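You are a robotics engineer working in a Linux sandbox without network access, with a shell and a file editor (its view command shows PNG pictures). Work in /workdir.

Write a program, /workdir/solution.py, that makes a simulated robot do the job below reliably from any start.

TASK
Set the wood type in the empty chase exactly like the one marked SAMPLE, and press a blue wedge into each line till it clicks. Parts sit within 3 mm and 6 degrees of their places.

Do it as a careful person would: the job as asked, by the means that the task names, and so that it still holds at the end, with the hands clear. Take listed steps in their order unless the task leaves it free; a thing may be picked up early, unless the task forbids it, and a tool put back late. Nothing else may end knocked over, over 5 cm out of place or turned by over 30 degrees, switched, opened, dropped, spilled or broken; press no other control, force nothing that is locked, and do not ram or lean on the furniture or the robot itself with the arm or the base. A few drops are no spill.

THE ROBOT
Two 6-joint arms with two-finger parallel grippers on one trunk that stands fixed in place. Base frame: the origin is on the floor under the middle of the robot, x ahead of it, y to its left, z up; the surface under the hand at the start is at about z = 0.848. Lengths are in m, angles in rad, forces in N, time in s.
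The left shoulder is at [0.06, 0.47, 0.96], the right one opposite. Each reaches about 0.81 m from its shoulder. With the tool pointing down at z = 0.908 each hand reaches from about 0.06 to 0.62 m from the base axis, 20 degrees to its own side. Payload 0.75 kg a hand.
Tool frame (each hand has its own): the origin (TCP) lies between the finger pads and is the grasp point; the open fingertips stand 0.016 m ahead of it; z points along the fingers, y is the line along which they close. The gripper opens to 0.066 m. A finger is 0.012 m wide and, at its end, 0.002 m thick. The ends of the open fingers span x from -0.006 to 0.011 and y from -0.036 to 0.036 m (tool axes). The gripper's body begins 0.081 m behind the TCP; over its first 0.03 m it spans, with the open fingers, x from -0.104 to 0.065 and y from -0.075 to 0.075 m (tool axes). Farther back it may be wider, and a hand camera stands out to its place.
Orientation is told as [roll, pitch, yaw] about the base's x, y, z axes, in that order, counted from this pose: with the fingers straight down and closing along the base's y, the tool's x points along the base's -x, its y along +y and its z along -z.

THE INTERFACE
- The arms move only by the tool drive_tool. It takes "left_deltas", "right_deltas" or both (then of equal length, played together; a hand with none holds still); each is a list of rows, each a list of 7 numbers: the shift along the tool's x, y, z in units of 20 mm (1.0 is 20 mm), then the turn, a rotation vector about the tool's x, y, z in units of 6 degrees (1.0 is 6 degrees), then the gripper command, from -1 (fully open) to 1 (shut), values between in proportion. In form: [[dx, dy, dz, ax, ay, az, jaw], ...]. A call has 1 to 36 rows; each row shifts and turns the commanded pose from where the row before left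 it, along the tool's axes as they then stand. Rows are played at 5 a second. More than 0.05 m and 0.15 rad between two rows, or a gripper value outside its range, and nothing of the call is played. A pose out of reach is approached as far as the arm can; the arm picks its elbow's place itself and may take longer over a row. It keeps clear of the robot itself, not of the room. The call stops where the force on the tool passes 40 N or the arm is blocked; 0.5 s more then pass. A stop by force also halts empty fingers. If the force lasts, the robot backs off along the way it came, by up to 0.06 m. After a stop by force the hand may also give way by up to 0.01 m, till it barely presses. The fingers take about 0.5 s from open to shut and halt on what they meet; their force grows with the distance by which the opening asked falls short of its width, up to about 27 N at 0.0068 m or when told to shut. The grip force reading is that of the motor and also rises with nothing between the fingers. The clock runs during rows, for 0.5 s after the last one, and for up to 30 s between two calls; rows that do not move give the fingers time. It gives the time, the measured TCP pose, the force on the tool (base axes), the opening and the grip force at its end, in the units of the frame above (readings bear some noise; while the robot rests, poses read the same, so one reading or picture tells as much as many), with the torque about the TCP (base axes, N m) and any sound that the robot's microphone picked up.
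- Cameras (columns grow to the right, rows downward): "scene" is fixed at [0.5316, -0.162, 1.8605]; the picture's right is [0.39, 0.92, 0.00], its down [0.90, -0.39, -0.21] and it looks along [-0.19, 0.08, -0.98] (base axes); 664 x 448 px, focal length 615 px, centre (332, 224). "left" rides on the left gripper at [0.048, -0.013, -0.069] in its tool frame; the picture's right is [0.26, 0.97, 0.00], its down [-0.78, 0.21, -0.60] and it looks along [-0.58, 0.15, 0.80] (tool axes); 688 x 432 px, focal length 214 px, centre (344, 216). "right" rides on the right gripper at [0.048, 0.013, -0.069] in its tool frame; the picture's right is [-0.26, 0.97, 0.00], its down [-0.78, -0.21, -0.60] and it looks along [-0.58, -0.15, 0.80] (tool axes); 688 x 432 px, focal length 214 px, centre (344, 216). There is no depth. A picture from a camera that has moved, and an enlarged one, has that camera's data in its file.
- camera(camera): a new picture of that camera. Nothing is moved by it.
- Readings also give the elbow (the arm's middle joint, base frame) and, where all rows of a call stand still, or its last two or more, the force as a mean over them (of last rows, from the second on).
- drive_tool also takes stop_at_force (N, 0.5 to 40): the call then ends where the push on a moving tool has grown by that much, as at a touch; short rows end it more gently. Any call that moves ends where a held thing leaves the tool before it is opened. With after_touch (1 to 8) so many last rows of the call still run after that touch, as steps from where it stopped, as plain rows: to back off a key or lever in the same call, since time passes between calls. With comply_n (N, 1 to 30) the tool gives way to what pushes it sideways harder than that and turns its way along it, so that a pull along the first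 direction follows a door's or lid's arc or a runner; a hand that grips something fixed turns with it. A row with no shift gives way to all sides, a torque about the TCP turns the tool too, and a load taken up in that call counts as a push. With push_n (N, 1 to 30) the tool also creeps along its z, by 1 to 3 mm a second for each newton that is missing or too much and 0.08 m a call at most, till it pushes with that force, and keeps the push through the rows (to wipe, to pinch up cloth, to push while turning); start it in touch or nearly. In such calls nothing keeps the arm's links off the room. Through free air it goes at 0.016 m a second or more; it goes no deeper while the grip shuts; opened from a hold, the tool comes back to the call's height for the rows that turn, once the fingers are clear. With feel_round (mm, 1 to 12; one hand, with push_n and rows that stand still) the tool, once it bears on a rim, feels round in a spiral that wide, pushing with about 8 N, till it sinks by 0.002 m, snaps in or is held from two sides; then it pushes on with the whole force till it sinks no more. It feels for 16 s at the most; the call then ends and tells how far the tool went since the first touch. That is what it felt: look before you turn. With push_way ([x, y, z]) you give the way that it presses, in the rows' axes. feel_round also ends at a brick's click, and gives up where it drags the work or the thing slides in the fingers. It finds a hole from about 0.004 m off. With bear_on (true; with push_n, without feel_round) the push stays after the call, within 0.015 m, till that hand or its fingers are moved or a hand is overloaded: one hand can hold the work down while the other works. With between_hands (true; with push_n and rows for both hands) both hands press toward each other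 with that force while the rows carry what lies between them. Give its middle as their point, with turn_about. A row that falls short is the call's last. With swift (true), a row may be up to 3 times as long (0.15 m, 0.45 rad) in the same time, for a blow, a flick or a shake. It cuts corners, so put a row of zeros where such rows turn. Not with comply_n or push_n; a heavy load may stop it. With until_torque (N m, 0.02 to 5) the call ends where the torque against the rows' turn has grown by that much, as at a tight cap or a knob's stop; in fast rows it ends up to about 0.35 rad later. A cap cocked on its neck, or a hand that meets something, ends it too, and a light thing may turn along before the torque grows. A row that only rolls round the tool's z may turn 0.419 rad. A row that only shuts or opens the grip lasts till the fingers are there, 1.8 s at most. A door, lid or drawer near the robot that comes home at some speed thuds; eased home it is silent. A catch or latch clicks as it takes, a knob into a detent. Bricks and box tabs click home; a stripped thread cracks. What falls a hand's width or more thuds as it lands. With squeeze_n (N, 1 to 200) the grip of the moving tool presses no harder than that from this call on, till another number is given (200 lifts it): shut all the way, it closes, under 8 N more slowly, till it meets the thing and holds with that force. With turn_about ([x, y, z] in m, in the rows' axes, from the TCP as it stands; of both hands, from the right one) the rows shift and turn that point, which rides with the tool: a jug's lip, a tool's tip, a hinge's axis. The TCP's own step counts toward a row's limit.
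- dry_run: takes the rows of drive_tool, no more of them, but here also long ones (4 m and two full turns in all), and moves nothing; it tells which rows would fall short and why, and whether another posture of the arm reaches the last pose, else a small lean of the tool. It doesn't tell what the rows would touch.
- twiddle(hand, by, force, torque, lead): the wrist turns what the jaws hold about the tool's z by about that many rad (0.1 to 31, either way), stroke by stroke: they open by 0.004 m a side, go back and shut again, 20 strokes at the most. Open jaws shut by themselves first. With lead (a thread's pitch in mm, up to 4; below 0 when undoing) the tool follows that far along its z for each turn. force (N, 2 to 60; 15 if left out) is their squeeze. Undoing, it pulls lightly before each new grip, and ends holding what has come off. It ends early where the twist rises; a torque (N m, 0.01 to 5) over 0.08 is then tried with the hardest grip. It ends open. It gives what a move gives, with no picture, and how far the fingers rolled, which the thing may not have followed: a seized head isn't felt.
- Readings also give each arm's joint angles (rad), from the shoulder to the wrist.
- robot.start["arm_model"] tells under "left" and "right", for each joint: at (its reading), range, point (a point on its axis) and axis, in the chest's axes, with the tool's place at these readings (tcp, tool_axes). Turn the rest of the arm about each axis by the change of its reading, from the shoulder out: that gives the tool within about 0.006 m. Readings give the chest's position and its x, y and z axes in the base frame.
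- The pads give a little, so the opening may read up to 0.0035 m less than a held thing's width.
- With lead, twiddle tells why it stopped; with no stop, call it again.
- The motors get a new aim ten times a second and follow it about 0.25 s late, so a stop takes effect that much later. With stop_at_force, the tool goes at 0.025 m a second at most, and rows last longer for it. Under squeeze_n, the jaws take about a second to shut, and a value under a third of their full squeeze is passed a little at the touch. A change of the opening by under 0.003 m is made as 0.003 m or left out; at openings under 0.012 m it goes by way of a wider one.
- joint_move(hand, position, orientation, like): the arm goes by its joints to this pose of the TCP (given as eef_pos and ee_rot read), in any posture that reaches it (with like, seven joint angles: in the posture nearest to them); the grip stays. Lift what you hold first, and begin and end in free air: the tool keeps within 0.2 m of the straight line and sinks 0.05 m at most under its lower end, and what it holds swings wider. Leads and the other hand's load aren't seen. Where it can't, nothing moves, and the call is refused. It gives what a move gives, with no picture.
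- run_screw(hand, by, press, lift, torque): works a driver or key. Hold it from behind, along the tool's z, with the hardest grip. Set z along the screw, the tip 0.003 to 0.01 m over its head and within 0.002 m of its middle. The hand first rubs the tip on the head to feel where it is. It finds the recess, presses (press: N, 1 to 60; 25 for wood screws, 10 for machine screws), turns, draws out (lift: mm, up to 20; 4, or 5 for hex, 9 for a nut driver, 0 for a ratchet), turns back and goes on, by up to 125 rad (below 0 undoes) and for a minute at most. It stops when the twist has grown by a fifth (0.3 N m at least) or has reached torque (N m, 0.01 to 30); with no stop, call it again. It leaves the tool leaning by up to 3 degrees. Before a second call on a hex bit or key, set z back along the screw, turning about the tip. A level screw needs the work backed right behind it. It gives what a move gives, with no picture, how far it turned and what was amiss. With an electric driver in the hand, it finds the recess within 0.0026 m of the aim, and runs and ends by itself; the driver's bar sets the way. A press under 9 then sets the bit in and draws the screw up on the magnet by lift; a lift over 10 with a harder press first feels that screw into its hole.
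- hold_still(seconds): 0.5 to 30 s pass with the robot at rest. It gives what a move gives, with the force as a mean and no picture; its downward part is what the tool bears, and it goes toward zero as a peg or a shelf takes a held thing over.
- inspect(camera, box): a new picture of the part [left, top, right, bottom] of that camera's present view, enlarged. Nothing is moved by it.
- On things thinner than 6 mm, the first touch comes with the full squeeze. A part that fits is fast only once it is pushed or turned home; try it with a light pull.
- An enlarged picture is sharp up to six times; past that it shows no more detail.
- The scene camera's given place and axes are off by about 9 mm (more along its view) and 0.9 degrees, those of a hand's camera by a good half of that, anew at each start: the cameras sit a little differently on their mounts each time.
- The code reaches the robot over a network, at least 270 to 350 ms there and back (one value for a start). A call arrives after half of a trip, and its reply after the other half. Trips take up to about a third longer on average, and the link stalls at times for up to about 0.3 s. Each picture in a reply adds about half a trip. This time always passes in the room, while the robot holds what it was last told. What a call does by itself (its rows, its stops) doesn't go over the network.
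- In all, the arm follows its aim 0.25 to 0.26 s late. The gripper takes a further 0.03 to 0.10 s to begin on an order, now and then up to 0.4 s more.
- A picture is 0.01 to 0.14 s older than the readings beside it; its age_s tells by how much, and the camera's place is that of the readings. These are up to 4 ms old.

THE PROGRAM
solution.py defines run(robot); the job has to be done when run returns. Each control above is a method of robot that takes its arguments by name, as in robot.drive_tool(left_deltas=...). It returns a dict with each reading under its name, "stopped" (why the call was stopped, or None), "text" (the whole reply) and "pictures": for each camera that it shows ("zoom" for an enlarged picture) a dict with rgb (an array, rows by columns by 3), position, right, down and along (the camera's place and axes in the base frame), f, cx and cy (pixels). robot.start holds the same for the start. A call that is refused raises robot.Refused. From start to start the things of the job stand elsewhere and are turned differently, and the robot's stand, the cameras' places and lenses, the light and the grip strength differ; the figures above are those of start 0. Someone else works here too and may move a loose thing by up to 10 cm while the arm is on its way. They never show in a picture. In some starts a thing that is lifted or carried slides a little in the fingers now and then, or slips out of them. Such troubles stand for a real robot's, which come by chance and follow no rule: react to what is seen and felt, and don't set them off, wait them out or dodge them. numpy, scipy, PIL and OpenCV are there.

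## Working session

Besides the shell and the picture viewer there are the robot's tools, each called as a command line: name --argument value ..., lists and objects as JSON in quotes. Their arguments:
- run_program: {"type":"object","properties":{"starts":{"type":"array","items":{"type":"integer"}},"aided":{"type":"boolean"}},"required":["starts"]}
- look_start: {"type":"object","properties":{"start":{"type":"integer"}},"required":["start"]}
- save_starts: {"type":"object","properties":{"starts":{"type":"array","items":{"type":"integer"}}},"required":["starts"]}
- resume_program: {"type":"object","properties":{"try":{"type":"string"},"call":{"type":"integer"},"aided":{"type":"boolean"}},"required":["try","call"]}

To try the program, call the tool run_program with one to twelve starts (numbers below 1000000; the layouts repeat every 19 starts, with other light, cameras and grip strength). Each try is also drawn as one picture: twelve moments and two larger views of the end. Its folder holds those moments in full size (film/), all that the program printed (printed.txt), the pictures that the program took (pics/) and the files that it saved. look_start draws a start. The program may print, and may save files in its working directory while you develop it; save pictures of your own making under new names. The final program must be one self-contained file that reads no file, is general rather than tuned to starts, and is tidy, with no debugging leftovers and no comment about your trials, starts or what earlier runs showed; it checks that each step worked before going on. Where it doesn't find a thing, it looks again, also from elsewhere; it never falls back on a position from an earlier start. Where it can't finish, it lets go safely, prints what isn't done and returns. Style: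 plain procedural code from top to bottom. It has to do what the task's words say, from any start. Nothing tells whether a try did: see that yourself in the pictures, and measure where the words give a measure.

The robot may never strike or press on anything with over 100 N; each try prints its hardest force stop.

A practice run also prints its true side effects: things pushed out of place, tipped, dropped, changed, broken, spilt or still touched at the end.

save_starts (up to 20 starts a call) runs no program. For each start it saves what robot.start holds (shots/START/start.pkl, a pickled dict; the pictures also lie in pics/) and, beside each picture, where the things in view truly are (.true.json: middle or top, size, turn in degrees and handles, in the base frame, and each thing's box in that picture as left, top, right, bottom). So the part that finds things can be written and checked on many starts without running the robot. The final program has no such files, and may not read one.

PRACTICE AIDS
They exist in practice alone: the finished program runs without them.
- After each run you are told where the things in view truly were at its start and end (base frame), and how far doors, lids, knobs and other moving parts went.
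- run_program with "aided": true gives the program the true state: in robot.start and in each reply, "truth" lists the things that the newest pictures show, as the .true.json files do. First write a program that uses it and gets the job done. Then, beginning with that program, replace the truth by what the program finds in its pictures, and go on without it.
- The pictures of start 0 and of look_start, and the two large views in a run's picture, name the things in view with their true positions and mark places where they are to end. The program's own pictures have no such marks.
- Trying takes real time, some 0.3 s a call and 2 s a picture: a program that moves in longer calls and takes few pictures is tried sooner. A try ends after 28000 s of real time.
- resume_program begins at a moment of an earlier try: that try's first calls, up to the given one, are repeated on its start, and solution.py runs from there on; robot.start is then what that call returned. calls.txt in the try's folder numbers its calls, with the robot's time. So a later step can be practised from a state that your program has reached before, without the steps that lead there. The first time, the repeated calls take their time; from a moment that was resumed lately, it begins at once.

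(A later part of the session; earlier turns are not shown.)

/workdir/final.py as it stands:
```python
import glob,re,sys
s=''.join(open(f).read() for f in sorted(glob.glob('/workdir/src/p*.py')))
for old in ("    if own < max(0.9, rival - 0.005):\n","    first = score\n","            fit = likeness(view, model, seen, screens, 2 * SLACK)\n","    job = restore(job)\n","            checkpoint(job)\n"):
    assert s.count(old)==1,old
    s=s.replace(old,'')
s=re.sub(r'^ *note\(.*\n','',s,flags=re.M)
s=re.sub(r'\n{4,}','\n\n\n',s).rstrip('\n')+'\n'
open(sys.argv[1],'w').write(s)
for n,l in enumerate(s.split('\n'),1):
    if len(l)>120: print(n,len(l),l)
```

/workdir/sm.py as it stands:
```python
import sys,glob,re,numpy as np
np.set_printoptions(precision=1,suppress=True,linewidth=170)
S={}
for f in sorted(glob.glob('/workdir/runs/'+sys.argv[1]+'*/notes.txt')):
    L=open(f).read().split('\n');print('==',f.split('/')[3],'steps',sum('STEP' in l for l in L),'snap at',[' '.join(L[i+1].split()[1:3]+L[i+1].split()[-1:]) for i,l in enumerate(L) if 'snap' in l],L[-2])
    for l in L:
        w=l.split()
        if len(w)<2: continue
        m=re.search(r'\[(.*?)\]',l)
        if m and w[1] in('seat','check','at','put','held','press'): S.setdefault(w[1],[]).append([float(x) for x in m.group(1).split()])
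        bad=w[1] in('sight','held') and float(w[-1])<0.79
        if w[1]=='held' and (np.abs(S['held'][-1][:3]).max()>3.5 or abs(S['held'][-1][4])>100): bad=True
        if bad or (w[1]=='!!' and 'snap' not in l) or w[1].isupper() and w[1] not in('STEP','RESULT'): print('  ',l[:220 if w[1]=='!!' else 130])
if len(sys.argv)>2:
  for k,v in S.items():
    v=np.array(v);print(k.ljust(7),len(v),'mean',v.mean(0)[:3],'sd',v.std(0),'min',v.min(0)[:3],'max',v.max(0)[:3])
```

run_program --starts '[201,206]'

```text
start 201: the program ran to its end; ended at 1527 s after 807 calls; force stops 0; side effects: none; picture: runs/030_start201/film.png
truly, at the start (base frame, m): empty type chase middle [0.478, -0.219, 0.863], turned -80.0 degrees; letter c block middle [0.512, 0.102, 0.871], turned -83.0 degrees; letter r block middle [0.401, 0.089, 0.871], turned -83.0 degrees; letter a block middle [0.499, 0.21, 0.871], turned -83.0 degrees; letter f block middle [0.457, 0.096, 0.871], turned -83.0 degrees; letter t block middle [0.388, 0.196, 0.871], turned -83.0 degrees; diamond ornament block middle [0.463, 0.042, 0.871], turned -83.0 degrees; letter f block middle [0.352, 0.029, 0.871], turned -83.0 degrees; letter a block middle [0.506, 0.156, 0.871], turned -83.0 degrees; letter i block middle [0.414, -0.018, 0.871], turned -83.0 degrees; letter r block middle [0.444, 0.203, 0.871], turned -83.0 degrees; diamond ornament block middle [0.395, 0.143, 0.871], turned -83.0 degrees; letter t block middle [0.47, -0.012, 0.871], turned -83.0 degrees; letter o block middle [0.525, -0.005, 0.871], turned -83.0 degrees; letter d block middle [0.358, -0.025, 0.871], turned -83.0 degrees; letter a block middle [0.339, 0.136, 0.871], turned -83.0 degrees
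truly, at the end (base frame, m): empty type chase middle [0.475, -0.22, 0.863], turned -80.0 degrees; letter c block middle [0.537, -0.272, 0.872], turned -80.0 degrees; letter r block middle [0.532, -0.245, 0.872], turned -80.0 degrees; letter a block middle [0.479, -0.238, 0.872], turned -80.0 degrees; letter f block middle [0.483, -0.264, 0.872], turned -80.0 degrees; letter t block middle [0.435, -0.291, 0.872], turned -80.0 degrees; diamond ornament block middle [0.467, -0.172, 0.872], turned -80.0 degrees; letter f block middle [0.522, -0.188, 0.872], turned -80.0 degrees; letter a block middle [0.421, -0.211, 0.872], turned -80.0 degrees; letter i block middle [0.475, -0.216, 0.872], turned -80.0 degrees; letter r block middle [0.471, -0.195, 0.872], turned -80.0 degrees; diamond ornament block middle [0.486, -0.285, 0.872], turned -80.0 degrees; letter t block middle [0.518, -0.165, 0.872], turned -80.0 degrees; letter o block middle [0.43, -0.266, 0.872], turned -80.0 degrees; letter d block middle [0.426, -0.239, 0.872], turned -80.0 degrees; letter a block middle [0.527, -0.215, 0.872], turned -80.0 degrees
Line 1 is set and locked.
Line 2 is set and locked.
Line 3 is set and locked.

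start 206: the program ran to its end; ended at 1601 s after 881 calls; force stops 0; side effects: none; picture: runs/030_start206/film.png
truly, at the start (base frame, m): empty type chase middle [0.46, -0.143, 0.857], turned -87.0 degrees; letter c block middle [0.56, 0.137, 0.864], turned -87.0 degrees; letter r block middle [0.448, 0.13, 0.864], turned -87.0 degrees; letter a block middle [0.554, 0.245, 0.864], turned -87.0 degrees; letter f block middle [0.504, 0.134, 0.864], turned -87.0 degrees; letter t block middle [0.442, 0.238, 0.864], turned -87.0 degrees; diamond ornament block middle [0.507, 0.08, 0.864], turned -87.0 degrees; letter f block middle [0.396, 0.073, 0.864], turned -87.0 degrees; letter a block middle [0.557, 0.191, 0.864], turned -87.0 degrees; letter i block middle [0.455, 0.022, 0.864], turned -87.0 degrees; letter r block middle [0.498, 0.241, 0.864], turned -87.0 degrees; diamond ornament block middle [0.445, 0.184, 0.864], turned -87.0 degrees; letter t block middle [0.511, 0.026, 0.864], turned -87.0 degrees; letter o block middle [0.566, 0.029, 0.864], turned -87.0 degrees; letter d block middle [0.399, 0.019, 0.864], turned -87.0 degrees; letter a block middle [0.389, 0.181, 0.864], turned -87.0 degrees
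truly, at the end (base frame, m): empty type chase middle [0.46, -0.143, 0.857], turned -87.0 degrees; letter c block middle [0.515, -0.202, 0.865], turned -87.0 degrees; letter r block middle [0.514, -0.174, 0.865], turned -87.0 degrees; letter a block middle [0.461, -0.161, 0.865], turned -87.0 degrees; letter f block middle [0.462, -0.188, 0.865], turned -87.0 degrees; letter t block middle [0.509, -0.094, 0.865], turned -86.0 degrees; diamond ornament block middle [0.457, -0.094, 0.865], turned -87.0 degrees; letter f block middle [0.51, -0.117, 0.865], turned -87.0 degrees; letter a block middle [0.407, -0.128, 0.865], turned -87.0 degrees; letter i block middle [0.459, -0.139, 0.865], turned -87.0 degrees; letter r block middle [0.458, -0.118, 0.865], turned -87.0 degrees; diamond ornament block middle [0.463, -0.209, 0.865], turned -87.0 degrees; letter t block middle [0.411, -0.209, 0.865], turned -87.0 degrees; letter o block middle [0.41, -0.184, 0.865], turned -87.0 degrees; letter d block middle [0.408, -0.157, 0.865], turned -87.0 degrees; letter a block middle [0.512, -0.144, 0.865], turned -87.0 degrees
Setback: a thing is not where it was last seen
Line 1 is set and locked.
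Line 2 is set and locked.
Line 3 is set and locked.
```

```bash
cd /workdir && python3 sm.py 030 x; grep -n "patch\|Setback\|setback" runs/030_start201/notes.txt | head -20; grep -n "patch\|Setback\|setback" runs/030_start206/notes.txt | head -20; python3 final.py /tmp/final.py; sed -n 1,420p /tmp/final.py
```

```text
== 030_start201 steps 30 snap at ['press 4 11.70)', 'press 8 21.10)', 'press 6 17.00)'] #807 cpu 97.61
   #277 CHASE LOST 0.46
   #806 DONE
== 030_start206 steps 34 snap at ['press 6 12.40)', 'press 12 22.30)', 'press 8 18.80)'] #881 cpu 107.08
   #277 CHASE LOST 0.50
   #499 sight left 18.84 blur 2.27 [0.0 0.0 0.0 0.0 0.0 0.0] 0.26
   #499 SETBACK a thing is not where it was last seen
   #880 DONE
at      63 mean [ 0.4  0.1 -0.5] sd [0.7 0.7 0.8 3.2 2.2 2.9] min [-1.3 -1.3 -2.3] max [1.8 1.3 2. ]
held    126 mean [-0.4 -0.   0.3] sd [ 0.7  0.3  0.9  1.1 22.2  2.4] min [-3.1 -0.7 -2.3] max [1.1 0.7 3.4]
put     81 mean [ 0.5  1.  -0.1] sd [0.8 0.7 2.5 3.7 3.8 2.7] min [-0.9 -1.  -4.7] max [3.3 2.9 4.9]
seat    78 mean [2.9 0.6 1.1] sd [4.3 0.5 1.5 3.1 3.4 2.6] min [-2.2 -0.6 -2. ] max [9.5 1.9 3.9]
check   623 mean [ 0.2 -0.1  0. ] sd [0.7 0.3 0.  0.  0.  0. ] min [-2.5 -0.8  0. ] max [1.3 0.8 0. ]
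press   28 mean [-0.   0.7  0.9] sd [1.  0.6 0.6] min [-2.  -0.5 -0.3] max [1.2 1.6 1.8]
6:#36 patch True 486.90 2725 [415.1 71.2 859.9]
7:#37 patch True 486.90 2715 [414.8 71.4 859.9]
8:#42 patch False 213.70 279 [653.6 267.6 859.9]
9:#43 patch True 858.90 3006 [416.1 72.0 859.9]
160:#269 patch True 486.90 3225 [412.5 71.2 859.9]
161:#270 patch True 486.90 3225 [412.6 71.2 859.9]
162:#275 patch False 213.70 389 [490.7 -26.0 859.9]
163:#276 patch True 845.50 3406 [415.2 70.4 859.9]
6:#36 patch True 460.30 2945 [471.9 120.9 844.8]
7:#37 patch True 460.30 2951 [471.7 120.7 844.8]
8:#42 patch False 213.70 422 [510.2 58.9 844.8]
9:#43 patch True 870.10 3150 [472.0 122.6 844.8]
152:#269 patch True 460.30 3295 [470.3 125.7 844.8]
153:#270 patch True 460.30 3293 [470.2 125.6 844.8]
154:#275 patch False 213.70 408 [487.4 3.0 844.8]
155:#276 patch True 862.80 3454 [470.4 126.7 844.8]
"""Copy the SAMPLE forme into the empty chase and lock each line with a wedge.

The scene camera reads the sample and lists the loose parts. The hand cameras measure each
part and the chase from close by. After every step the table is looked over again, and the
next step is chosen from what is seen; run() at the end of the file is that loop.

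Poses are 4x4 matrices in the base frame. A part's or a chase's own frame stands under its
middle, with x along the line of type and z up. A "thing" or "part" is a pair of a model and
its pose, a "doubt" is a covariance, and "screens" are things that may hide what is looked at.
"""
from types import SimpleNamespace

import cv2
import numpy as np
from scipy import linalg, ndimage
from scipy.spatial.transform import Rotation

# The arms. ARM_ERRORS are the spreads of the errors of six joints, the scene frame and the tool.
SIDE = {"left": 1.0, "right": -1.0}
CAMERAS = ("scene", "right", "left")
DOWN = np.diag([-1.0, 1.0, -1.0])
UPPER_ARM = np.array([0.0595, 0.0, 0.3])
FOREARM = 0.3
HAND = 0.1998
JOINT_LIMITS = np.array([(-3.0, -1.75, 0.41, -3.0, 0.1, -3.02), (3.0, 1.2, 3.0, 3.0, 2.17, 3.02)])
FRICTION = np.array([0.003, 0.017, 0.007, 0.003, 0.004, 0.004])
STIFFNESS = np.array([100.0, 135.0, 200.0, 80.0, 80.0, 10.0])
ARM_ERRORS = (0.008, 0.008, 0.008, 0.015, 0.015, 0.015, 0.014, 0.014, 0.012, 0.015,
              0.003, 0.003, 0.003, 0.04, 0.04, 0.04)

# The gripper, in the tool frame.
FINGERTIP = np.array([0.005, 0.0, 0.0142])
PAD = FINGERTIP - [0.0, 0.0, 0.004]
FINGER_CORNERS = np.array([(0, -0.003, 0.014), (0.01, -0.003, 0.014), (0, 0.001, 0.014), (0.01, 0.001, 0.014),
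                           (-0.003, 0.007, 0.002), (0.013, 0.007, 0.002)])
HAND_CORNERS = np.array([(x, side * y, z) for side in (-1, 1)
                         for x, y, z in ((-0.107, 0.025, -0.095), (0.062, 0.025, -0.057), (0.0, 0.075, -0.081))])

# Sizes of the chases, the type and the wedges.
CHASE_SIZE = np.array([0.1791, 0.1626, 0.016])
CHASE_FLOOR = 0.006
LINE_LENGTH = 0.1515
LINE_WIDTH = 0.031
LINES = (0.052, 0.0, -0.052)
BODY = 0.030
BLOCK_HEIGHT = 0.020
RELIEF = 0.003
WEDGE_WIDTH, WEDGE_HEIGHT = 0.016, 0.022
WEDGE = ((0.0112, 0.0277, 0.0), (WEDGE_WIDTH, BODY, 0.007), (WEDGE_WIDTH, BODY, WEDGE_HEIGHT))
TRAY_FLOOR = 0.004

# The table is searched round this point, at this height till its own has been measured.
WORK_MIDDLE = (0.45, 0.0)
TABLE_HEIGHT = 0.85

WOOD, DARK, RED, BLUE, GREEN = range(5)
SQUARE = np.array([(-0.5, -0.5, 0), (0.5, -0.5, 0), (0.5, 0.5, 0), (-0.5, 0.5, 0)])
GRAIN = 0.00025
SLACK = 0.0008
TINY = 1e-5
GIVE = 0.0003
MOST_STEPS = 150
MOST_SETBACKS = 12


def require(condition, trouble):
    """Give up the present step unless the condition holds."""
    if not condition:
        raise RuntimeError(trouble)


# ---------------------------------------------------------------- geometry

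def frame(rotation=np.eye(3), position=(0.0, 0.0, 0.0)):
    pose = np.eye(4)
    pose[:3, :3] = rotation
    pose[:3, 3] = position
    return pose


def shift(x, y, z):
    return frame(position=(x, y, z))


def turn(axis, angle):
    i, j = {"x": (1, 2), "y": (2, 0), "z": (0, 1)}[axis]
    pose = np.eye(4)
    pose[i, i] = pose[j, j] = np.cos(angle)
    pose[j, i] = np.sin(angle)
    pose[i, j] = -pose[j, i]
    return pose


def inverse(pose):
    return frame(pose[:3, :3].T, -pose[:3, :3].T @ pose[:3, 3])


def carry(pose, points):
    return np.asarray(points) @ pose[:3, :3].T + pose[:3, 3]


def from_twist(twist):
    return frame(cv2.Rodrigues(np.array(twist[3:6], float))[0], twist[:3])


def to_twist(pose):
    return np.r_[pose[:3, 3], Rotation.from_matrix(pose[:3, :3]).as_rotvec()]


def unit(vectors):
    return vectors / np.maximum(np.linalg.norm(vectors, axis=-1, keepdims=True), 1e-12)


def ramp(values, low, high):
    return np.clip((values - low) / (high - low), 0.0, 1.0)


def spaced(start, end, step):
    count = max(2, int(round(np.linalg.norm(np.subtract(end, start)) / step)))
    return np.linspace(start, end, 2 * count + 1)[1::2]


def yaw_of(pose):
    return np.arctan2(pose[1, 0], pose[0, 0])


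def distance(a, b):
    return np.linalg.norm(a[:3, 3] - b[:3, 3])


def spread_of(*sigmas):
    return np.diag(np.square(sigmas))


def spread_about(pivot, *sigmas):
    """The covariance of a pose that is uncertain by sigmas along and about the axes of a pivot fixed to it."""
    slopes = np.array([to_twist(pivot @ from_twist(nudge) @ inverse(pivot)) for nudge in TINY * np.eye(6)]).T / TINY
    return slopes @ spread_of(*sigmas) @ slopes.T


def shoulder(hand):
    return np.array([0.06, 0.47 * SIDE[hand], 0.96])


def forward(hand, q):
    return (shift(*shoulder(hand)) @ turn("z", q[0]) @ turn("y", q[1]) @ shift(*UPPER_ARM)
            @ turn("y", q[2]) @ shift(0, 0, FOREARM)
            @ turn("z", q[3]) @ turn("y", q[4]) @ turn("z", q[5]) @ shift(0, 0, HAND))


def joints_for(hand, tools):
    """Joint angles for one tool pose or a stack of them. Beyond its reach the arm points toward the pose."""
    x, y, z = np.moveaxis(tools[..., :3, 3] - HAND * tools[..., :3, 2] - shoulder(hand), -1, 0)
    upper, crank = np.linalg.norm(UPPER_ARM), np.arctan2(UPPER_ARM[0], UPPER_ARM[2])
    bend = np.arccos(np.clip((x * x + y * y + z * z - upper ** 2 - FOREARM ** 2) / (2 * upper * FOREARM), -1, 0.972))
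    waist = np.arctan2(y, x)
    pitch = np.arctan2(np.hypot(x, y), z) - np.arctan2(FOREARM * np.sin(bend), upper + FOREARM * np.cos(bend)) + bend
    ahead = np.stack([np.cos(waist) * np.sin(pitch), np.sin(waist) * np.sin(pitch), np.cos(pitch)], axis=-1)
    aside = np.stack([-np.sin(waist), np.cos(waist), np.zeros_like(waist)], axis=-1)
    rest = np.stack([np.cross(aside, ahead), aside, ahead], axis=-2) @ tools[..., :3, :3]
    wrist = (np.arctan2(rest[..., 1, 2], rest[..., 0, 2]), np.arccos(np.clip(rest[..., 2, 2], -1, 1)),
             np.arctan2(rest[..., 2, 1], -rest[..., 2, 0]))
    return np.stack([waist, pitch - bend - crank, bend + crank, *wrist], axis=-1)


# ---------------------------------------------------------------- models of the things

def edge_rows(start, end, first, second, step):
    """Samples of an edge: place, direction and the normals of the two faces that meet there."""
    way = unit(np.subtract(end, start))
    return [(point, way, first, second) for point in spaced(start, end, step)]


def solid(levels, colour, step):
    """A convex body through level rectangles, each given by width, depth and height, from the foot up."""
    rings = [SQUARE * [width, depth, 0] + [0, 0, height] for width, depth, height in levels]
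    faces = [rings[0][::-1], rings[-1]]
    faces += [(low[k - 1], low[k], high[k], high[k - 1]) for low, high in zip(rings, rings[1:]) for k in range(4)]
    borders, skin = {}, []
    for a, b, c, d in faces:
        normal = unit(np.cross(b - a, c - b))
        borders.update({(tuple(start), tuple(end)): normal for start, end in ((a, b), (b, c), (c, d), (d, a))})
        for start, end in zip(spaced(a, d, step), spaced(b, c, step)):
            skin += [(point, normal) for point in spaced(start, end, step)]
    edges = [row for start, end in borders if start < end
             for row in edge_rows(start, end, borders[start, end], borders[end, start], step)]
    corners = np.vstack(rings)
    size = np.ptp(corners, axis=0)
    model = SimpleNamespace(edges=np.array(edges), skin=np.array(skin), paint=np.full(len(skin), colour),
                            colour=colour, size=size, middle=size * [0, 0, 0.5], step=step, marks=np.zeros((0, 3)),
                            corners=corners, symmetric=True, glyph=None)
    model.kind = model.faceless = model
    return model


def box(width, depth, height, colour, step):
    return solid([(width, depth, 0), (width, depth, height)], colour, step)


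def under_glyph(model, points):
    cells = np.clip((points[:, :2] + model.size[:2] / 2) / GRAIN, 0, np.array(model.glyph.mask.shape) - 1).astype(int)
    return model.glyph.mask[cells[:, 0], cells[:, 1]]


def block_model(glyph, width):
    """A block with its raised glyph. Its faceless twin stands for it while it lies toppled."""
    model = box(width, BODY, BLOCK_HEIGHT, WOOD, 0.0015)
    model.glyph, model.symmetric = glyph, np.abs(glyph.shape - np.rot90(glyph.shape, 2)).mean() < 0.1
    inked = under_glyph(model, model.skin[:, 0]) & (model.skin[:, 1, 2] > 0.5)
    rim = model.skin[inked, 0] + [0, 0, RELIEF / 2]
    walls = [(point + way * model.step / 2, way) for way in np.array([(1, 0, 0), (0, 1, 0), (-1, 0, 0), (0, -1, 0)])
             for point in rim[~under_glyph(model, rim + way * model.step)]]
    model.paint[inked] = glyph.colour
    model.skin[inked, 0, 2] += RELIEF
    model.skin, model.paint = np.vstack([model.skin, walls]), np.r_[model.paint, np.full(len(walls), glyph.colour)]
    sides = model.skin[:, 1, 2] < 0.5
    model.faceless = SimpleNamespace(**dict(vars(model), skin=model.skin[sides], paint=model.paint[sides]))
    return model


def chase_bars():
    """The chase as boxes: the bars beside its lines, its two ends and its floor."""
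    length, width, height = CHASE_SIZE
    walls = np.sort(np.r_[np.add.outer(LINES, [-LINE_WIDTH / 2, LINE_WIDTH / 2]).ravel(), -width / 2, width / 2])
    end = box((length - LINE_LENGTH) / 2, width, height, DARK, 0.1)
    return ([(box(length, b - a, height, DARK, 0.1), shift(0, (a + b) / 2, 0)) for a, b in walls.reshape(-1, 2)]
            + [(end, shift(side * (length + LINE_LENGTH) / 4, 0, 0)) for side in (-1, 1)]
            + [(box(length, width, CHASE_FLOOR, DARK, 0.1), frame())])


def chase_model():
    """The dark frame with the rims and floors of its three lines and its white label."""
    model = box(*CHASE_SIZE, DARK, 0.004)
    top, up = CHASE_SIZE[2], np.array([0.0, 0.0, 1.0])
    label_middle, label_size = np.array([0, -0.0743, top]), np.array([0.0702, 0.0117, 1])
    edges = []
    for y in LINES:
        rim = SQUARE * [LINE_LENGTH, LINE_WIDTH, 0] + [0, y, top]
        for start, end in zip(rim, np.roll(rim, -1, axis=0)):
            inward, depth = unit(np.cross(up, end - start)), up * (top - CHASE_FLOOR)
            edges += edge_rows(start, end, up, inward, model.step)
            edges += edge_rows(start - depth, end - depth, inward, inward, 2 * model.step)
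    label = SQUARE * label_size + label_middle
    for start, end in zip(label, np.roll(label, -1, axis=0)):
        edges += edge_rows(start, end, up, up, model.step)
    model.edges = np.vstack([model.edges, edges])
    points = model.skin[:, 0]
    on_label = np.all(np.abs(points - label_middle) < label_size / 2, axis=1) & (points[:, 2] == top)
    in_line = (np.abs(points[:, 0]) < LINE_LENGTH / 2) & (np.abs(points[:, 1:2] - LINES).min(axis=1) < LINE_WIDTH / 2)
    model.marks, model.bars = points[on_label], chase_bars()
    model.skin, model.paint = model.skin[~on_label & ~in_line], model.paint[~on_label & ~in_line]
    return model


def finger_model(opening):
    """The outline of the two fingertips as the hand's own camera sees it, in the tool frame."""
    outline = np.array([(-0.0089, 0.0025, -0.011), (0.0, 0.0, 0.0142), (0.010, 0.0, 0.0142),
                        (0.010, 0.0017, 0.0142), (0.015, 0.0130, -0.011)])
    edges = []
    for side in (-1, 1):
        points = (outline + [0, opening / 2, 0]) * [1, side, 1]
        for start, end in zip(points, points[1:]):
            edges += [(point, side * unit(end - start)) for point in spaced(start, end, 0.001)]
    return np.array(edges)


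def clearance(points, things):
    """How far points lie outside the nearest of the things, each taken as a box."""
    room = np.full(points.shape[:-1], 1.0)
    for model, pose in things:
        room = np.minimum(room, (np.abs(carry(inverse(pose), points) - model.middle) - model.size / 2).max(axis=-1))
    return room


def middle_of(model, pose):
    return carry(pose, model.middle)


def near(point, things, reach):
    return [thing for thing in things if clearance(point, [thing]) < reach]


def probes(model, eye):
    """Points seen from the eye, the colour to look for at each and whether it should be there."""
    to_eye = unit(eye - model.skin[:, 0])
    share, paint = np.sum(to_eye * model.skin[:, 1], axis=1), model.paint.copy()
    seen = share > 1e-3
    if model.glyph:
        over = model.skin[:, 0, 2:] - BLOCK_HEIGHT
        passing = model.skin[:, 0] + to_eye * over / np.maximum(-to_eye[:, 2:], 1e-6)
        seen &= (over[:, 0] < 1e-6) | np.any(np.abs(passing[:, :2]) > model.size[:2] / 2, axis=1)
        face = np.flatnonzero(seen & (model.skin[:, 1, 2] > 0.5))
        for rise in (RELIEF / 2, RELIEF):
            behind_relief = under_glyph(model, model.skin[face, 0] + rise * to_eye[face] / share[face, None])
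            paint[face[behind_relief]] = model.glyph.colour
    place, _, first, second = model.edges.transpose(1, 0, 2)
    outer = np.sum((eye - place) * first, axis=1) * np.sum((eye - place) * second, axis=1) < 0
    outer &= np.any(np.abs(place[:, :2]) > model.size[:2] / 2 - 0.005, axis=1)
    beside = [(place + k * model.step * unit(first + second))[outer] for k in (1, 2)]
    beside = np.vstack(beside + [model.marks])
    count = len(beside)
    return (np.vstack([model.skin[seen, 0], beside]), np.r_[paint[seen], np.full(count, model.colour)],
            np.r_[share[seen], -np.ones(count)])


# ---------------------------------------------------------------- pictures

def colour_maps(rgb):
    """How much each pixel looks like wood, dark grey, red, blue and green, from 0 to 1."""
    smooth = cv2.GaussianBlur(rgb.astype(np.float32) / 255, (0, 0), 0.7)
    hue, sat, value = cv2.split(cv2.cvtColor(smooth, cv2.COLOR_RGB2HSV))
    warm = (hue > 15) & (hue < 55) & (sat > 0.3) & (value > 0.3)
    tint = hue - 14 * (sat - 0.6)
    table_tint = float(np.median(np.r_[tint[warm & (tint < 31) & (sat > 0.55)], np.full(2000, 25.5)]))
    value /= np.percentile(np.r_[value[warm], np.full(200, 0.6)], 75)
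    green = ramp(sat, 0.12, 0.22) * ramp(np.abs(hue - 135), 50, 35)
    vivid = sat + 0.2 * ramp(value, 0.6, 0.9) + 0.22 * ramp(hue, 224, 204)
    return cv2.merge([
        ramp(tint - table_tint, 2.5, 6.5) * ramp(hue, 80, 60) * ramp(sat, 0.15, 0.28) * ramp(value, 0.12, 0.2),
        ramp(value, 0.8, 0.6) * ramp(sat * value, 0.22, 0.14) * (1 - green),
        ramp(np.abs(hue - 180), 161, 168) * ramp(sat, 0.3, 0.45),
        ramp(np.abs(hue - 211), 29, 21) * ramp(vivid, 0.48, 0.58) * ramp(value, 0.08, 0.15),
        green])


def view_of(picture):
    axes = Rotation.from_matrix(np.column_stack([picture["right"], picture["down"], picture["along"]]))
    rgb = np.asarray(picture["rgb"])
    return SimpleNamespace(rgb=rgb, maps=colour_maps(rgb), f=picture["f"],
                           tones=cv2.GaussianBlur(np.sqrt(rgb.astype(np.float32) + 20), (0, 0), 0.7),
                           centre=np.array([picture["cx"], picture["cy"]]) - 0.5,
                           pose=frame(axes.as_matrix(), picture["position"]), tool=None, opening=None)


def take_view(job, camera, pose, point=None, span=None):
    """A picture from a camera standing at pose, enlarged so that it spans so much round a point."""
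    wide = job.robot.start["pictures"][camera]
    size = np.array(wide["rgb"].shape[1::-1])
    zoom = 1.0
    if point is not None:
        local = carry(inverse(pose), point)
        zoom = min(6.0, size[1] * local[2] / (span * wide["f"]))
    if zoom < 1.15:
        return view_of(job.robot.camera(camera=camera)["pictures"][camera])
    half = size / zoom / 2
    middle = np.clip(local[:2] / local[2] * wide["f"] + [wide["cx"], wide["cy"]], half, size - half)
    corners = [int(round(value)) for value in np.r_[middle - half, middle + half]]
    return view_of(job.robot.inspect(camera=camera, box=corners)["pictures"]["zoom"])


def scene_view(job, point=None, span=None):
    return take_view(job, "scene", job.scene_pose, point, span)


def project(view, points):
    local = (np.asarray(points) - view.pose[:3, 3]) @ view.pose[:3, :3]
    return local[..., :2] / np.maximum(local[..., 2:], 1e-3) * view.f + view.centre


def sample(image, pixels):
    """The image at pixels laid out as rows by columns by 2."""
    grid = pixels.astype(np.float32)
    layers = [cv2.remap(layer, grid, None, cv2.INTER_LINEAR, borderMode=cv2.BORDER_REPLICATE)
              for layer in cv2.split(image)]
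    return np.stack(layers, axis=-1)


def in_picture(view, pixels):
    return np.all((pixels > 2) & (pixels < np.array(view.rgb.shape[1::-1]) - 3), axis=-1)


def top_view(view, pose, half_x, half_y, step):
    """The colour maps on a grid in the x-y plane of a pose, indexed [x, y], and the grid itself."""
    xs, ys = (np.arange(-round(half / step), round(half / step) + 1) * step for half in (half_x, half_y))
    grid = np.stack(np.meshgrid(xs, ys, [0.0], indexing="ij"), axis=-1)[:, :, 0]
    pixels = project(view, carry(pose, grid))
    return sample(view.maps, pixels) * in_picture(view, pixels)[..., None], grid


def in_sight(view, points, screens):
    """Which points are in the picture and hidden neither by the fingers nor by the screens."""
    eye = view.pose[:3, 3]
    clear = in_picture(view, project(view, points))
    for model, pose in screens:
        start = carry(inverse(pose), eye)
        rays = carry(inverse(pose), points) - start + 1e-9
        bounds = np.array([model.corners.min(axis=0) - 0.003, model.corners.max(axis=0) + 0.003])
        cuts = (bounds[:, None] - start) / rays
        clear &= cuts.min(axis=0).max(axis=1) > np.minimum(cuts.max(axis=0).min(axis=1), 1)
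    if view.tool is not None:
        start = carry(inverse(view.tool), eye)
        rays = carry(inverse(view.tool), points) - start
        along = np.clip((np.linspace(-0.068, 0.016, 29)[:, None] - start[2]) / np.maximum(rays[:, 2], 1e-6), 0, 1)
        x, y, z = np.moveaxis(start + along[..., None] * rays, -1, 0)
        back, out = 0.0165 - z, np.abs(y) - view.opening / 2
        clear &= ~np.any((back > 0) & (out > 0.001) & (out < 0.003 + 0.45 * back) & (x > -0.001 - 0.22 * back)
                         & (x < np.where(back > 0.055, 0.029, 0.0105 + 0.21 * back)), axis=0)
    return clear


# ---------------------------------------------------------------- fitting models to pictures

def probes_in_view(view, things, screens):
    found = []
    for model, pose in things:
        points, paint, weight = probes(model, carry(inverse(pose), view.pose[:3, 3]))
        found.append((carry(pose, points), paint, weight))
    points, paint, weight = (np.concatenate(column) for column in zip(*found))
    clear = in_sight(view, points, screens)
    return points[clear], paint[clear], weight[clear]


def colours_at(maps, columns, rows, paint):
    height, width, layers = maps.shape
    rows = np.clip(rows + 0.5, 0, height - 1).astype(np.int32)
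    columns = np.clip(columns + 0.5, 0, width - 1).astype(np.int32)
    return maps.take((rows * width + columns) * layers + paint)


def likeness(view, model, pose, screens=(), slack=0.0):
```

```bash
cd /workdir && sed -n 420,790p /tmp/final.py
```

```text
def likeness(view, model, pose, screens=(), slack=0.0):
    """The share of a model's colours that the picture shows at this pose, or within slack of it."""
    points, paint, weight = probes_in_view(view, [(model, pose)], screens)
    if len(points) < 40:
        return 0.0
    ring = slack * view.f / distance(view.pose, pose) * np.r_[0, np.exp(2j * np.pi * np.arange(6) / 6)][:, None]
    columns, rows = project(view, points).T
    shown = (colours_at(view.maps, columns + ring.real, rows + ring.imag, paint) - 0.5) * weight
    return 0.5 + shown.max(axis=0).sum() / np.abs(weight).sum()


def unevenness(view, model, pose, screens):
    """How unevenly the picture is shaded within the faces of a plain part, from 0 to 1."""
    points, normals = model.skin.transpose(1, 0, 2)
    facing = np.sum(unit(carry(inverse(pose), view.pose[:3, 3]) - points) * normals, axis=1)
    weight = facing * (facing > 0.15) * in_sight(view, carry(pose, points), screens) + 1e-9
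    tones = sample(view.tones, project(view, carry(pose, points))[None])[0]
    face = np.unique(normals @ [1, 2, 4], return_inverse=True)[1]
    means = np.array([np.bincount(face, weight * tone) / np.bincount(face, weight) for tone in tones.T]).T
    return np.tanh(np.average(np.linalg.norm(tones - means[face], axis=1), weights=weight))


def fit_colours(view, pose, doubt, things, screens=()):
    """Search, within the covariance doubt, for the pose at which the things' colours fit best."""
    points, paint, weight = probes_in_view(view, things, screens)
    if len(points) < 40:
        return pose
    dice = np.random.default_rng(0)
    chosen = dice.permutation(len(points))[:min(350 * len(things), 700)]
    points = np.c_[carry(inverse(pose), points[chosen]), np.ones(len(chosen))].T.astype(np.float32)
    paint, weight = paint[chosen], (weight[chosen] / np.abs(weight[chosen]).sum()).astype(np.float32)
    root = np.linalg.cholesky(doubt)
    camera = np.c_[np.eye(3, 2) * view.f, [*view.centre, 1]] @ (inverse(view.pose) @ pose)[:3]
    blur = np.sqrt(np.trace(doubt[:3, :3]) / 3) * view.f / max(camera[2, 3], 0.05)
    best, spread = np.zeros((1, 6)), 1.5
    while spread * blur > 1.0 or spread > 0.5:
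        size = 2 * int(min(0.4 * spread * blur, 8)) + 1
        maps = cv2.blur(view.maps, (size, size)) if size > 1 else view.maps
        count = 1500 if spread * blur > 20 else 400
        tries = np.vstack([best, best[dice.integers(len(best), size=count)] + dice.normal(0, spread, (count, 6))])
        twists = tries @ root.T
        moves = np.tile(np.eye(4), (len(tries), 1, 1))
        moves[:, :3, :3], moves[:, :3, 3] = Rotation.from_rotvec(twists[:, 3:]).as_matrix(), twists[:, :3]
        columns, rows, depth = (camera @ moves).astype(np.float32).transpose(1, 0, 2) @ points
        depth = np.maximum(depth, 1e-3)
        score = colours_at(maps, columns / depth, rows / depth, paint) @ weight - 0.002 * np.sum(tries ** 2, axis=1)
        best, spread = tries[np.argsort(-score)[:12]], spread * 0.6
    return pose @ from_twist(root @ best[0])


def find_edges(view, points, ways, reach, colour=None):
    """The nearest clear edge across each model edge: its pixel, the normal and whether there is one."""
    pixels = project(view, points)
    along = unit(project(view, points + 1e-4 * ways) - pixels)
    across = along[:, ::-1] * [-1, 1]
    offsets = np.arange(-reach - 1, reach + 1.01, 0.5)
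    line = pixels[:, None] + offsets[:, None] * across[:, None]
    profile = sample(view.tones, np.concatenate([line + k * along[:, None] for k in (-1.5, 0, 1.5)]))
    profile = profile.reshape(3, len(points), -1, 3).mean(axis=0)
    slope = np.linalg.norm(profile[:, 2:] - profile[:, :-2], axis=2)
    before, here, after = slope[:, :-2], slope[:, 1:-1], slope[:, 2:]
    score = np.minimum(here, 0.8) * (here >= np.maximum(before, after)) * np.exp(-(offsets[2:-2] / reach) ** 2)
    if colour is not None:
        shade = np.ascontiguousarray(view.maps[..., colour])
        score *= 0.15 + 0.85 * sample(shade, line[:, 2:-2] + 2 * across[:, None])[..., 0]
    pick = np.arange(len(points)), score.argmax(axis=1)
    fine = 0.25 * (before[pick] - after[pick]) / np.minimum(before[pick] - 2 * here[pick] + after[pick], -1e-6)
    return pixels + (offsets[2:-2][pick[1]] + fine)[:, None] * across, across, score[pick] > 0.12


def edges_in_view(view, model, pose, screens):
    """The model's visible edges, directed so that the body lies on the positive side of an outline."""
    place, way, first, second = model.edges.transpose(1, 0, 2)
    to_eye = unit(carry(inverse(pose), view.pose[:3, 3]) - place)
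    facing = np.sort([np.sum(to_eye * first, axis=1), np.sum(to_eye * second, axis=1)], axis=0)
    shown = ((facing[0] * facing[1] < 0) | (facing[0] > 0.12)) & (np.abs(np.sum(to_eye * way, axis=1)) < 0.93)
    shown &= in_sight(view, carry(pose, place), screens)
    outward = np.sum(np.cross(to_eye, way) * (first + second), axis=1, keepdims=True)
    return place[shown], (way * np.where(outward < 0, -1, 1))[shown]


def robust_step(gaps, found, reach, stiffness, offset):
    """The step that closes the gaps (as they are, then with each unknown nudged), and the share closed."""
    slopes, step = (gaps[1:] - gaps[0]) / TINY, np.zeros(len(offset))
    for _ in range(6):
        weighted = slopes * found / (1 + ((gaps[0] + step @ slopes) * 4 / reach) ** 2)
        step = -np.linalg.solve(weighted @ slopes.T + stiffness, weighted @ gaps[0] + stiffness @ offset)
    return step, np.mean(found & (np.abs(gaps[0] + step @ slopes) < 1.3))


def fit_edges(view, model, pose, expected, doubt, screens, reaches):
    """Draw a pose onto the picture's edges; also gives the share of the edges that were found.

    A hand's camera shows a block's width more exactly than it was read, so there the width may give a little.
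    """
    give = GIVE if model.glyph and view.tool is not None else TINY
    stiffness = np.linalg.inv(linalg.block_diag(doubt, give ** 2))
    share = widening = 0.0
    for reach in reaches:
        points, ways = edges_in_view(view, model, pose, screens)
        if len(points) < 20:
            return pose, 0.0
        moved = [carry(pose @ from_twist(nudge), points * [1 + (widening + nudge[6]) / model.size[0], 1, 1])
                 for nudge in np.vstack([np.zeros(7), TINY * np.eye(7)])]
        pixels, across, found = find_edges(view, moved[0], ways @ pose[:3, :3].T, reach,
                                           None if model.colour == DARK else model.colour)
        gaps = np.sum((project(view, moved) - pixels) * across, axis=2)
        step, share = robust_step(gaps, found, reach, stiffness, np.r_[to_twist(inverse(expected) @ pose), widening])
        pose, widening = pose @ from_twist(step), widening + step[6]
    return pose, share


def locate(view, model, starts, doubt, screens=(), reaches=(11, 7, 5, 3, 2, 2)):
    """The best edge fit from several starting poses, the first being the expected one.

    Gives the pose and how well, from 0 to 1, the picture shows its edges and colours.
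    """
    fits = []
    for start in starts:
        pose, share = fit_edges(view, model, start, starts[0], doubt, screens, reaches)
        fits.append((pose, (share + 2 * likeness(view, model, pose, screens)) / 3))
    return max(fits, key=lambda fit: fit[1])


# ---------------------------------------------------------------- the arms

def new_arm(start, hand):
    """What is known of an arm: its aim, its friction, its camera's mount and its reading errors."""
    aim = frame(Rotation.from_euler("xyz", start[hand + "_ee_rot"]).as_matrix() @ DOWN, start[hand + "_eef_pos"])
    return SimpleNamespace(aim=aim, opening=0.066, mount=inverse(aim) @ view_of(start["pictures"][hand]).pose,
                           lag=np.zeros((6, 9)), lag_doubt=np.tile(np.eye(9), (6, 1, 1)),
                           errors=np.zeros(len(ARM_ERRORS)), doubt=spread_of(*ARM_ERRORS), misses=0,
                           adrift=False, calibrated=False, load=None, grasp=None, taken_at=None)


def read_joints(job, hand):
    rotation = Rotation.from_euler("xyz", job.reading[hand + "_ee_rot"]).as_matrix() @ DOWN
    return joints_for(hand, frame(rotation, job.reading[hand + "_eef_pos"]))


def true_tool(hand, errors, q):
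    """The tool pose for read joints, given the errors of the joints, the scene frame and the tool."""
    return shift(*errors[6:9]) @ turn("z", errors[9]) @ forward(hand, q + errors[:6]) @ from_twist(errors[10:])


def joints_to_read(job, hand, tools):
    errors = job.arms[hand].errors
    scene = shift(*errors[6:9]) @ turn("z", errors[9])
    return joints_for(hand, inverse(scene) @ tools @ inverse(from_twist(errors[10:]))) - errors[:6]


def tool_now(job, hand):
    return true_tool(hand, job.arms[hand].errors, read_joints(job, hand))


def play(job, hand, aims):
    """Send a series of aims to an arm, listening for a click and minding its load."""
    arm, rows = job.arms[hand], []
    for aim in aims:
        twist = to_twist(inverse(arm.aim) @ aim)
        count = int(max(np.linalg.norm(twist[:3]) / 0.045, np.linalg.norm(twist[3:]) / 0.14)) + 1
        for part in [arm.aim @ from_twist(twist * k / count) for k in range(1, count + 1)]:
            row = to_twist(inverse(arm.aim) @ part) / np.repeat([0.02, np.radians(6)], 3)
            rows.append([float(value) for value in row] + [float(1 - arm.opening / 0.033)])
            arm.aim = part
    for first in range(0, len(rows), 36):
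        job.reading = job.robot.drive_tool(**{hand + "_deltas": rows[first:first + 36]})
        job.clicked |= "click" in job.reading["text"] or "snap" in job.reading["text"]
        stopped = job.reading["stopped"] or ("out of reach" in job.reading["text"] and "a pose is out of reach")
        if stopped:
            arm.aim, arm.adrift = forward(hand, read_joints(job, hand)), True
        dropped = arm.load is not None and job.reading[hand + "_width"] < 0.006
        if dropped:
            arm.load = None
        require(not dropped, "a part slipped out of the fingers")
        require(not stopped, stopped)


def set_jaws(job, hand, opening):
    job.arms[hand].opening = opening
    play(job, hand, [job.arms[hand].aim] * 2)
    return job.reading[hand + "_width"]


def lag_of(job, hand, q, way):
    """How far each joint stays behind its aim when it goes that way, and the terms this is learnt from."""
    reach = np.linalg.norm((forward(hand, q)[:3, 3] - shoulder(hand))[:2]) - 0.5
    posture = 0.008 * (q[:5] - [0.0, 0.5, 1.3, 0.0, 1.1])
    terms = np.array([[0.008, 0.05 * reach, 0.004 * sign, 0.02 * sign * reach, *posture] for sign in way])
    return way * FRICTION + np.sum(terms * job.arms[hand].lag, axis=1), terms


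def learn_lag(arm, terms, way, short):
    for j in np.flatnonzero(way):
        spread = arm.lag_doubt[j] @ terms[j]
        gain = spread / (terms[j] @ spread + 0.004 ** 2)
        arm.lag[j] += gain * np.clip(short[j], -0.02, 0.02)
        arm.lag_doubt[j] -= np.outer(gain, spread)
        arm.lag_doubt[j, 0, 0] += 0.02


def move(job, hand, goals, step=0.03, press=None):
    """Go through tool poses on straight lines, leading each joint by its lag.

    A move that may touch something is given press, the force with which it is to bear down.
    After any other, what is left over corrects the lag, or the aim if a stop has left that adrift.
    """
    arm, q = job.arms[hand], read_joints(job, hand)
    dead_band = np.sort([q + lag_of(job, hand, q, np.full(6, sign))[0] for sign in (-1, 1)], axis=0)
    aim = np.clip(joints_for(hand, arm.aim), *dead_band)
    way, start, aims = np.zeros(6), tool_now(job, hand), []
    for goal in goals:
        first, last = joints_to_read(job, hand, start), joints_to_read(job, hand, goal)
        heights = np.array([forward(hand, last + nudge)[2, 3] for nudge in TINY * np.eye(6)])
        levers = (forward(hand, last)[2, 3] - heights) / TINY
        count = int(max(distance(goal, start) / step, np.abs(last - first).max() / (4 * max(step, 0.008)))) + 1
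        for share in np.arange(1, count + 1) / count:
            tool = true_tool(hand, arm.errors, first + share * (last - first))
            tool[:3, 3] = start[:3, 3] + share * (goal[:3, 3] - start[:3, 3])
            target = joints_to_read(job, hand, tool) + (press or 0.0) * levers / STIFFNESS
            moving = np.abs(target - q) > 0.001
            way[moving], q[moving] = np.sign(target - q)[moving], target[moving]
            aim[way != 0] = (q + lag_of(job, hand, q, way)[0])[way != 0]
            aims.append(forward(hand, np.clip(aim, *JOINT_LIMITS)))
        start = goal
    play(job, hand, aims + aims[-1:])
    short = q - read_joints(job, hand) + np.clip(aim, *JOINT_LIMITS) - aim
    if press is None and arm.adrift:
        arm.aim, arm.adrift = forward(hand, joints_for(hand, arm.aim) - short), False
    elif press is None:
        learn_lag(arm, lag_of(job, hand, q, way)[1], way, short)


def miss_of(tool, goal):
    """How far a tool pose is from its goal at the pads. The height counts for less."""
    gap = (carry(tool, PAD) - carry(goal, PAD)) * [1, 1, 0.6]
    return max(np.linalg.norm(gap), np.linalg.norm(to_twist(inverse(goal) @ tool)[3:]) / 9)


def settle(job, hand, goal, within=0.0015):
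    """Repeat small corrections till the fingertips are at the goal, asking for less as they go on."""
    misses = [miss_of(tool_now(job, hand), goal)]
    while misses[-1] > np.interp(len(misses), (3, 7), (within, 0.005)):
        require(len(misses) < 4 or min(misses[-3:]) < 0.005, "the hand did not get to its place")
        move(job, hand, [goal], 0.01)
        misses.append(miss_of(tool_now(job, hand), goal))


def raised(pose, height):
    return shift(0, 0, height) @ pose


def tool_over(point, heading, tilt, skew=0.0):
    """The tool with its pads at a point, its camera toward heading and its fingers tilted that way."""
    return shift(*point) @ turn("z", heading + np.pi) @ frame(DOWN) @ turn("y", tilt) @ turn("x", skew) @ shift(*-PAD)


def travel(job, hand, goals):
    """Go up, across above everything that stands in the work area, and down to the goal."""
    here, level = tool_now(job, hand), job.table + 0.075
    way = [raised(pose, max(0.0, level - pose[2, 3])) for pose in (here, goals[0])]
    move(job, hand, way + goals)


def park(job, hand):
    point, heading = ((0.30, 0.58, 1.02), -1.57) if hand == "left" else ((0.12, -0.22, 1.02), 2.2)
    goal = tool_over(point, heading, 0.0)
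    if np.linalg.norm(goal[:3, 3] - tool_now(job, hand)[:3, 3]) > 0.04:
        move(job, hand, [raised(tool_now(job, hand), max(0.0, 0.97 - tool_now(job, hand)[2, 3])), goal], 0.04)


def hand_view(job, hand, point=None, span=None):
    tool = tool_now(job, hand)
    camera = tool @ job.arms[hand].mount
    view = take_view(job, hand, camera, point, span)
    view.pose, view.tool, view.opening = camera, tool, job.reading[hand + "_width"]
    return view


def look_out(job, hand):
    """A wide view of the work area from a hand's camera."""
    travel(job, hand, [tool_over((0.33, 0.22 * SIDE[hand] - 0.1, job.table + 0.25), -0.15 * SIDE[hand], 0.6)])
    return hand_view(job, hand)


def wide_view(job, camera):
    """The work area as one of the three cameras sees it."""
    if camera == "scene":
        return scene_view(job)
    view = look_out(job, camera)
    park(job, camera)
    return view


def guess_mounts(views, mount):
    """A few places round the given one from which the fingertips' outline would fall on edges."""
    steps = np.arange(-0.018, 0.0181, 0.0012)
    offsets = np.stack(np.meshgrid(steps, steps, 1.8 * steps), axis=-1).reshape(-1, 3) @ mount[:3, :3].T
    score = -20 * np.sum(offsets ** 2, axis=1)
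    for view in views:
        view.pose = mount
        points, ways = finger_model(view.opening)[::2].transpose(1, 0, 2)
        across = unit(project(view, points + 1e-4 * ways) - project(view, points))[:, ::-1] * [-1, 1]
        tones, pixels = cv2.GaussianBlur(view.tones, (0, 0), 2.0), project(view, points - offsets[:, None])
        rise = sample(tones, pixels - 4 * across) - sample(tones, pixels + 4 * across)
        score += np.maximum(np.tanh(0.7 * rise.max(axis=2)), -0.5 * np.tanh(rise.min(axis=2))).mean(axis=1)
    guesses = []
    for _ in range(4):
        guesses.append(shift(*offsets[score.argmax()]) @ mount)
        score[np.linalg.norm(offsets - offsets[score.argmax()], axis=1) < 0.003] = -np.inf
    return guesses


def fit_mount(views, mount, fitted):
    """Draw a guess of the camera's pose on the hand onto the fingertips. Also gives the share of outline found."""
    stiffness = np.linalg.inv(spread_of(0.006, 0.006, 0.009, 0.003, 0.003, 0.003))
    for reach in (8, 6, 4, 3, 2):
        gaps, found = [], []
        for view in views:
            view.pose = fitted
            points, ways = finger_model(view.opening).transpose(1, 0, 2)
            pixels, across, clear = find_edges(view, points, ways, reach)
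            moved = [carry(fitted @ from_twist(-nudge) @ inverse(fitted), points)
                     for nudge in np.vstack([np.zeros(6), TINY * np.eye(6)])]
            gaps.append(np.sum((project(view, moved) - pixels) * across, axis=2))
            found.append(clear)
        offset = to_twist(inverse(mount) @ fitted)
        step, share = robust_step(np.hstack(gaps), np.hstack(found), reach, stiffness, offset)
        fitted = fitted @ from_twist(step)
    return fitted, share


def calibrate(job, hand):
    """Find where the hand's camera sits by looking at the fingertips over the table."""
    arm, views, fits = job.arms[hand], [], [(None, 0.0)]
    for k in range(7):
        arm.opening = (0.064, 0.046)[k % 2]
        point = (0.42 + 0.03 * job.setbacks, SIDE[hand] * (0.42 - 0.05 * k), 1.03)
        move(job, hand, [tool_over(point, -SIDE[hand] * np.pi / 2, 0.3)], 0.04)
        set_jaws(job, hand, arm.opening)
        views.append(hand_view(job, hand, carry(tool_now(job, hand), [0.003, 0, 0]), 0.09))
        if k > 0:
            fits += [fit_mount(views[-2:], arm.mount, guess) for guess in guess_mounts(views[-2:], arm.mount)]
        mount, share = max(fits, key=lambda fit: fit[1])
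        if share > 0.95:
            break
    require(share > 0.8, "a hand camera does not show its fingertips")
    arm.mount, arm.calibrated = mount, True


# ---------------------------------------------------------------- reading the table

def leniency(setbacks):
    """How much poorer a match will do after so many setbacks."""
    return 0.02 * np.clip(setbacks - 1, 0, 4)


def find_chases(job, view):
    """Rough poses of the chases in a wide view, best first."""
    step, middle = 0.004, shift(*WORK_MIDDLE, job.table)
    top = middle @ shift(0, 0, CHASE_SIZE[2])
    maps, grid = top_view(view, top, 0.4, 0.8, step)
    dark = np.where(in_picture(view, project(view, carry(top, grid))), maps[..., DARK] - 0.5, 0)
    points, _, weight = probes(job.frame, np.array([0.0, 0.0, 1.0]))
    weight = weight / np.where(weight > 0, weight[weight > 0].sum(), -weight[weight < 0].sum())
    yaws, scores = np.radians(np.arange(0, 360, 4)), []
    for yaw in yaws:
        stencil = np.zeros((73, 73))
        np.add.at(stencil, tuple(np.rint(carry(turn("z", yaw), points)[:, :2].T / step).astype(int) + 36), weight)
        scores.append(cv2.filter2D(dark, -1, stencil, borderType=cv2.BORDER_CONSTANT))
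    scores, poses = np.array(scores), []
```

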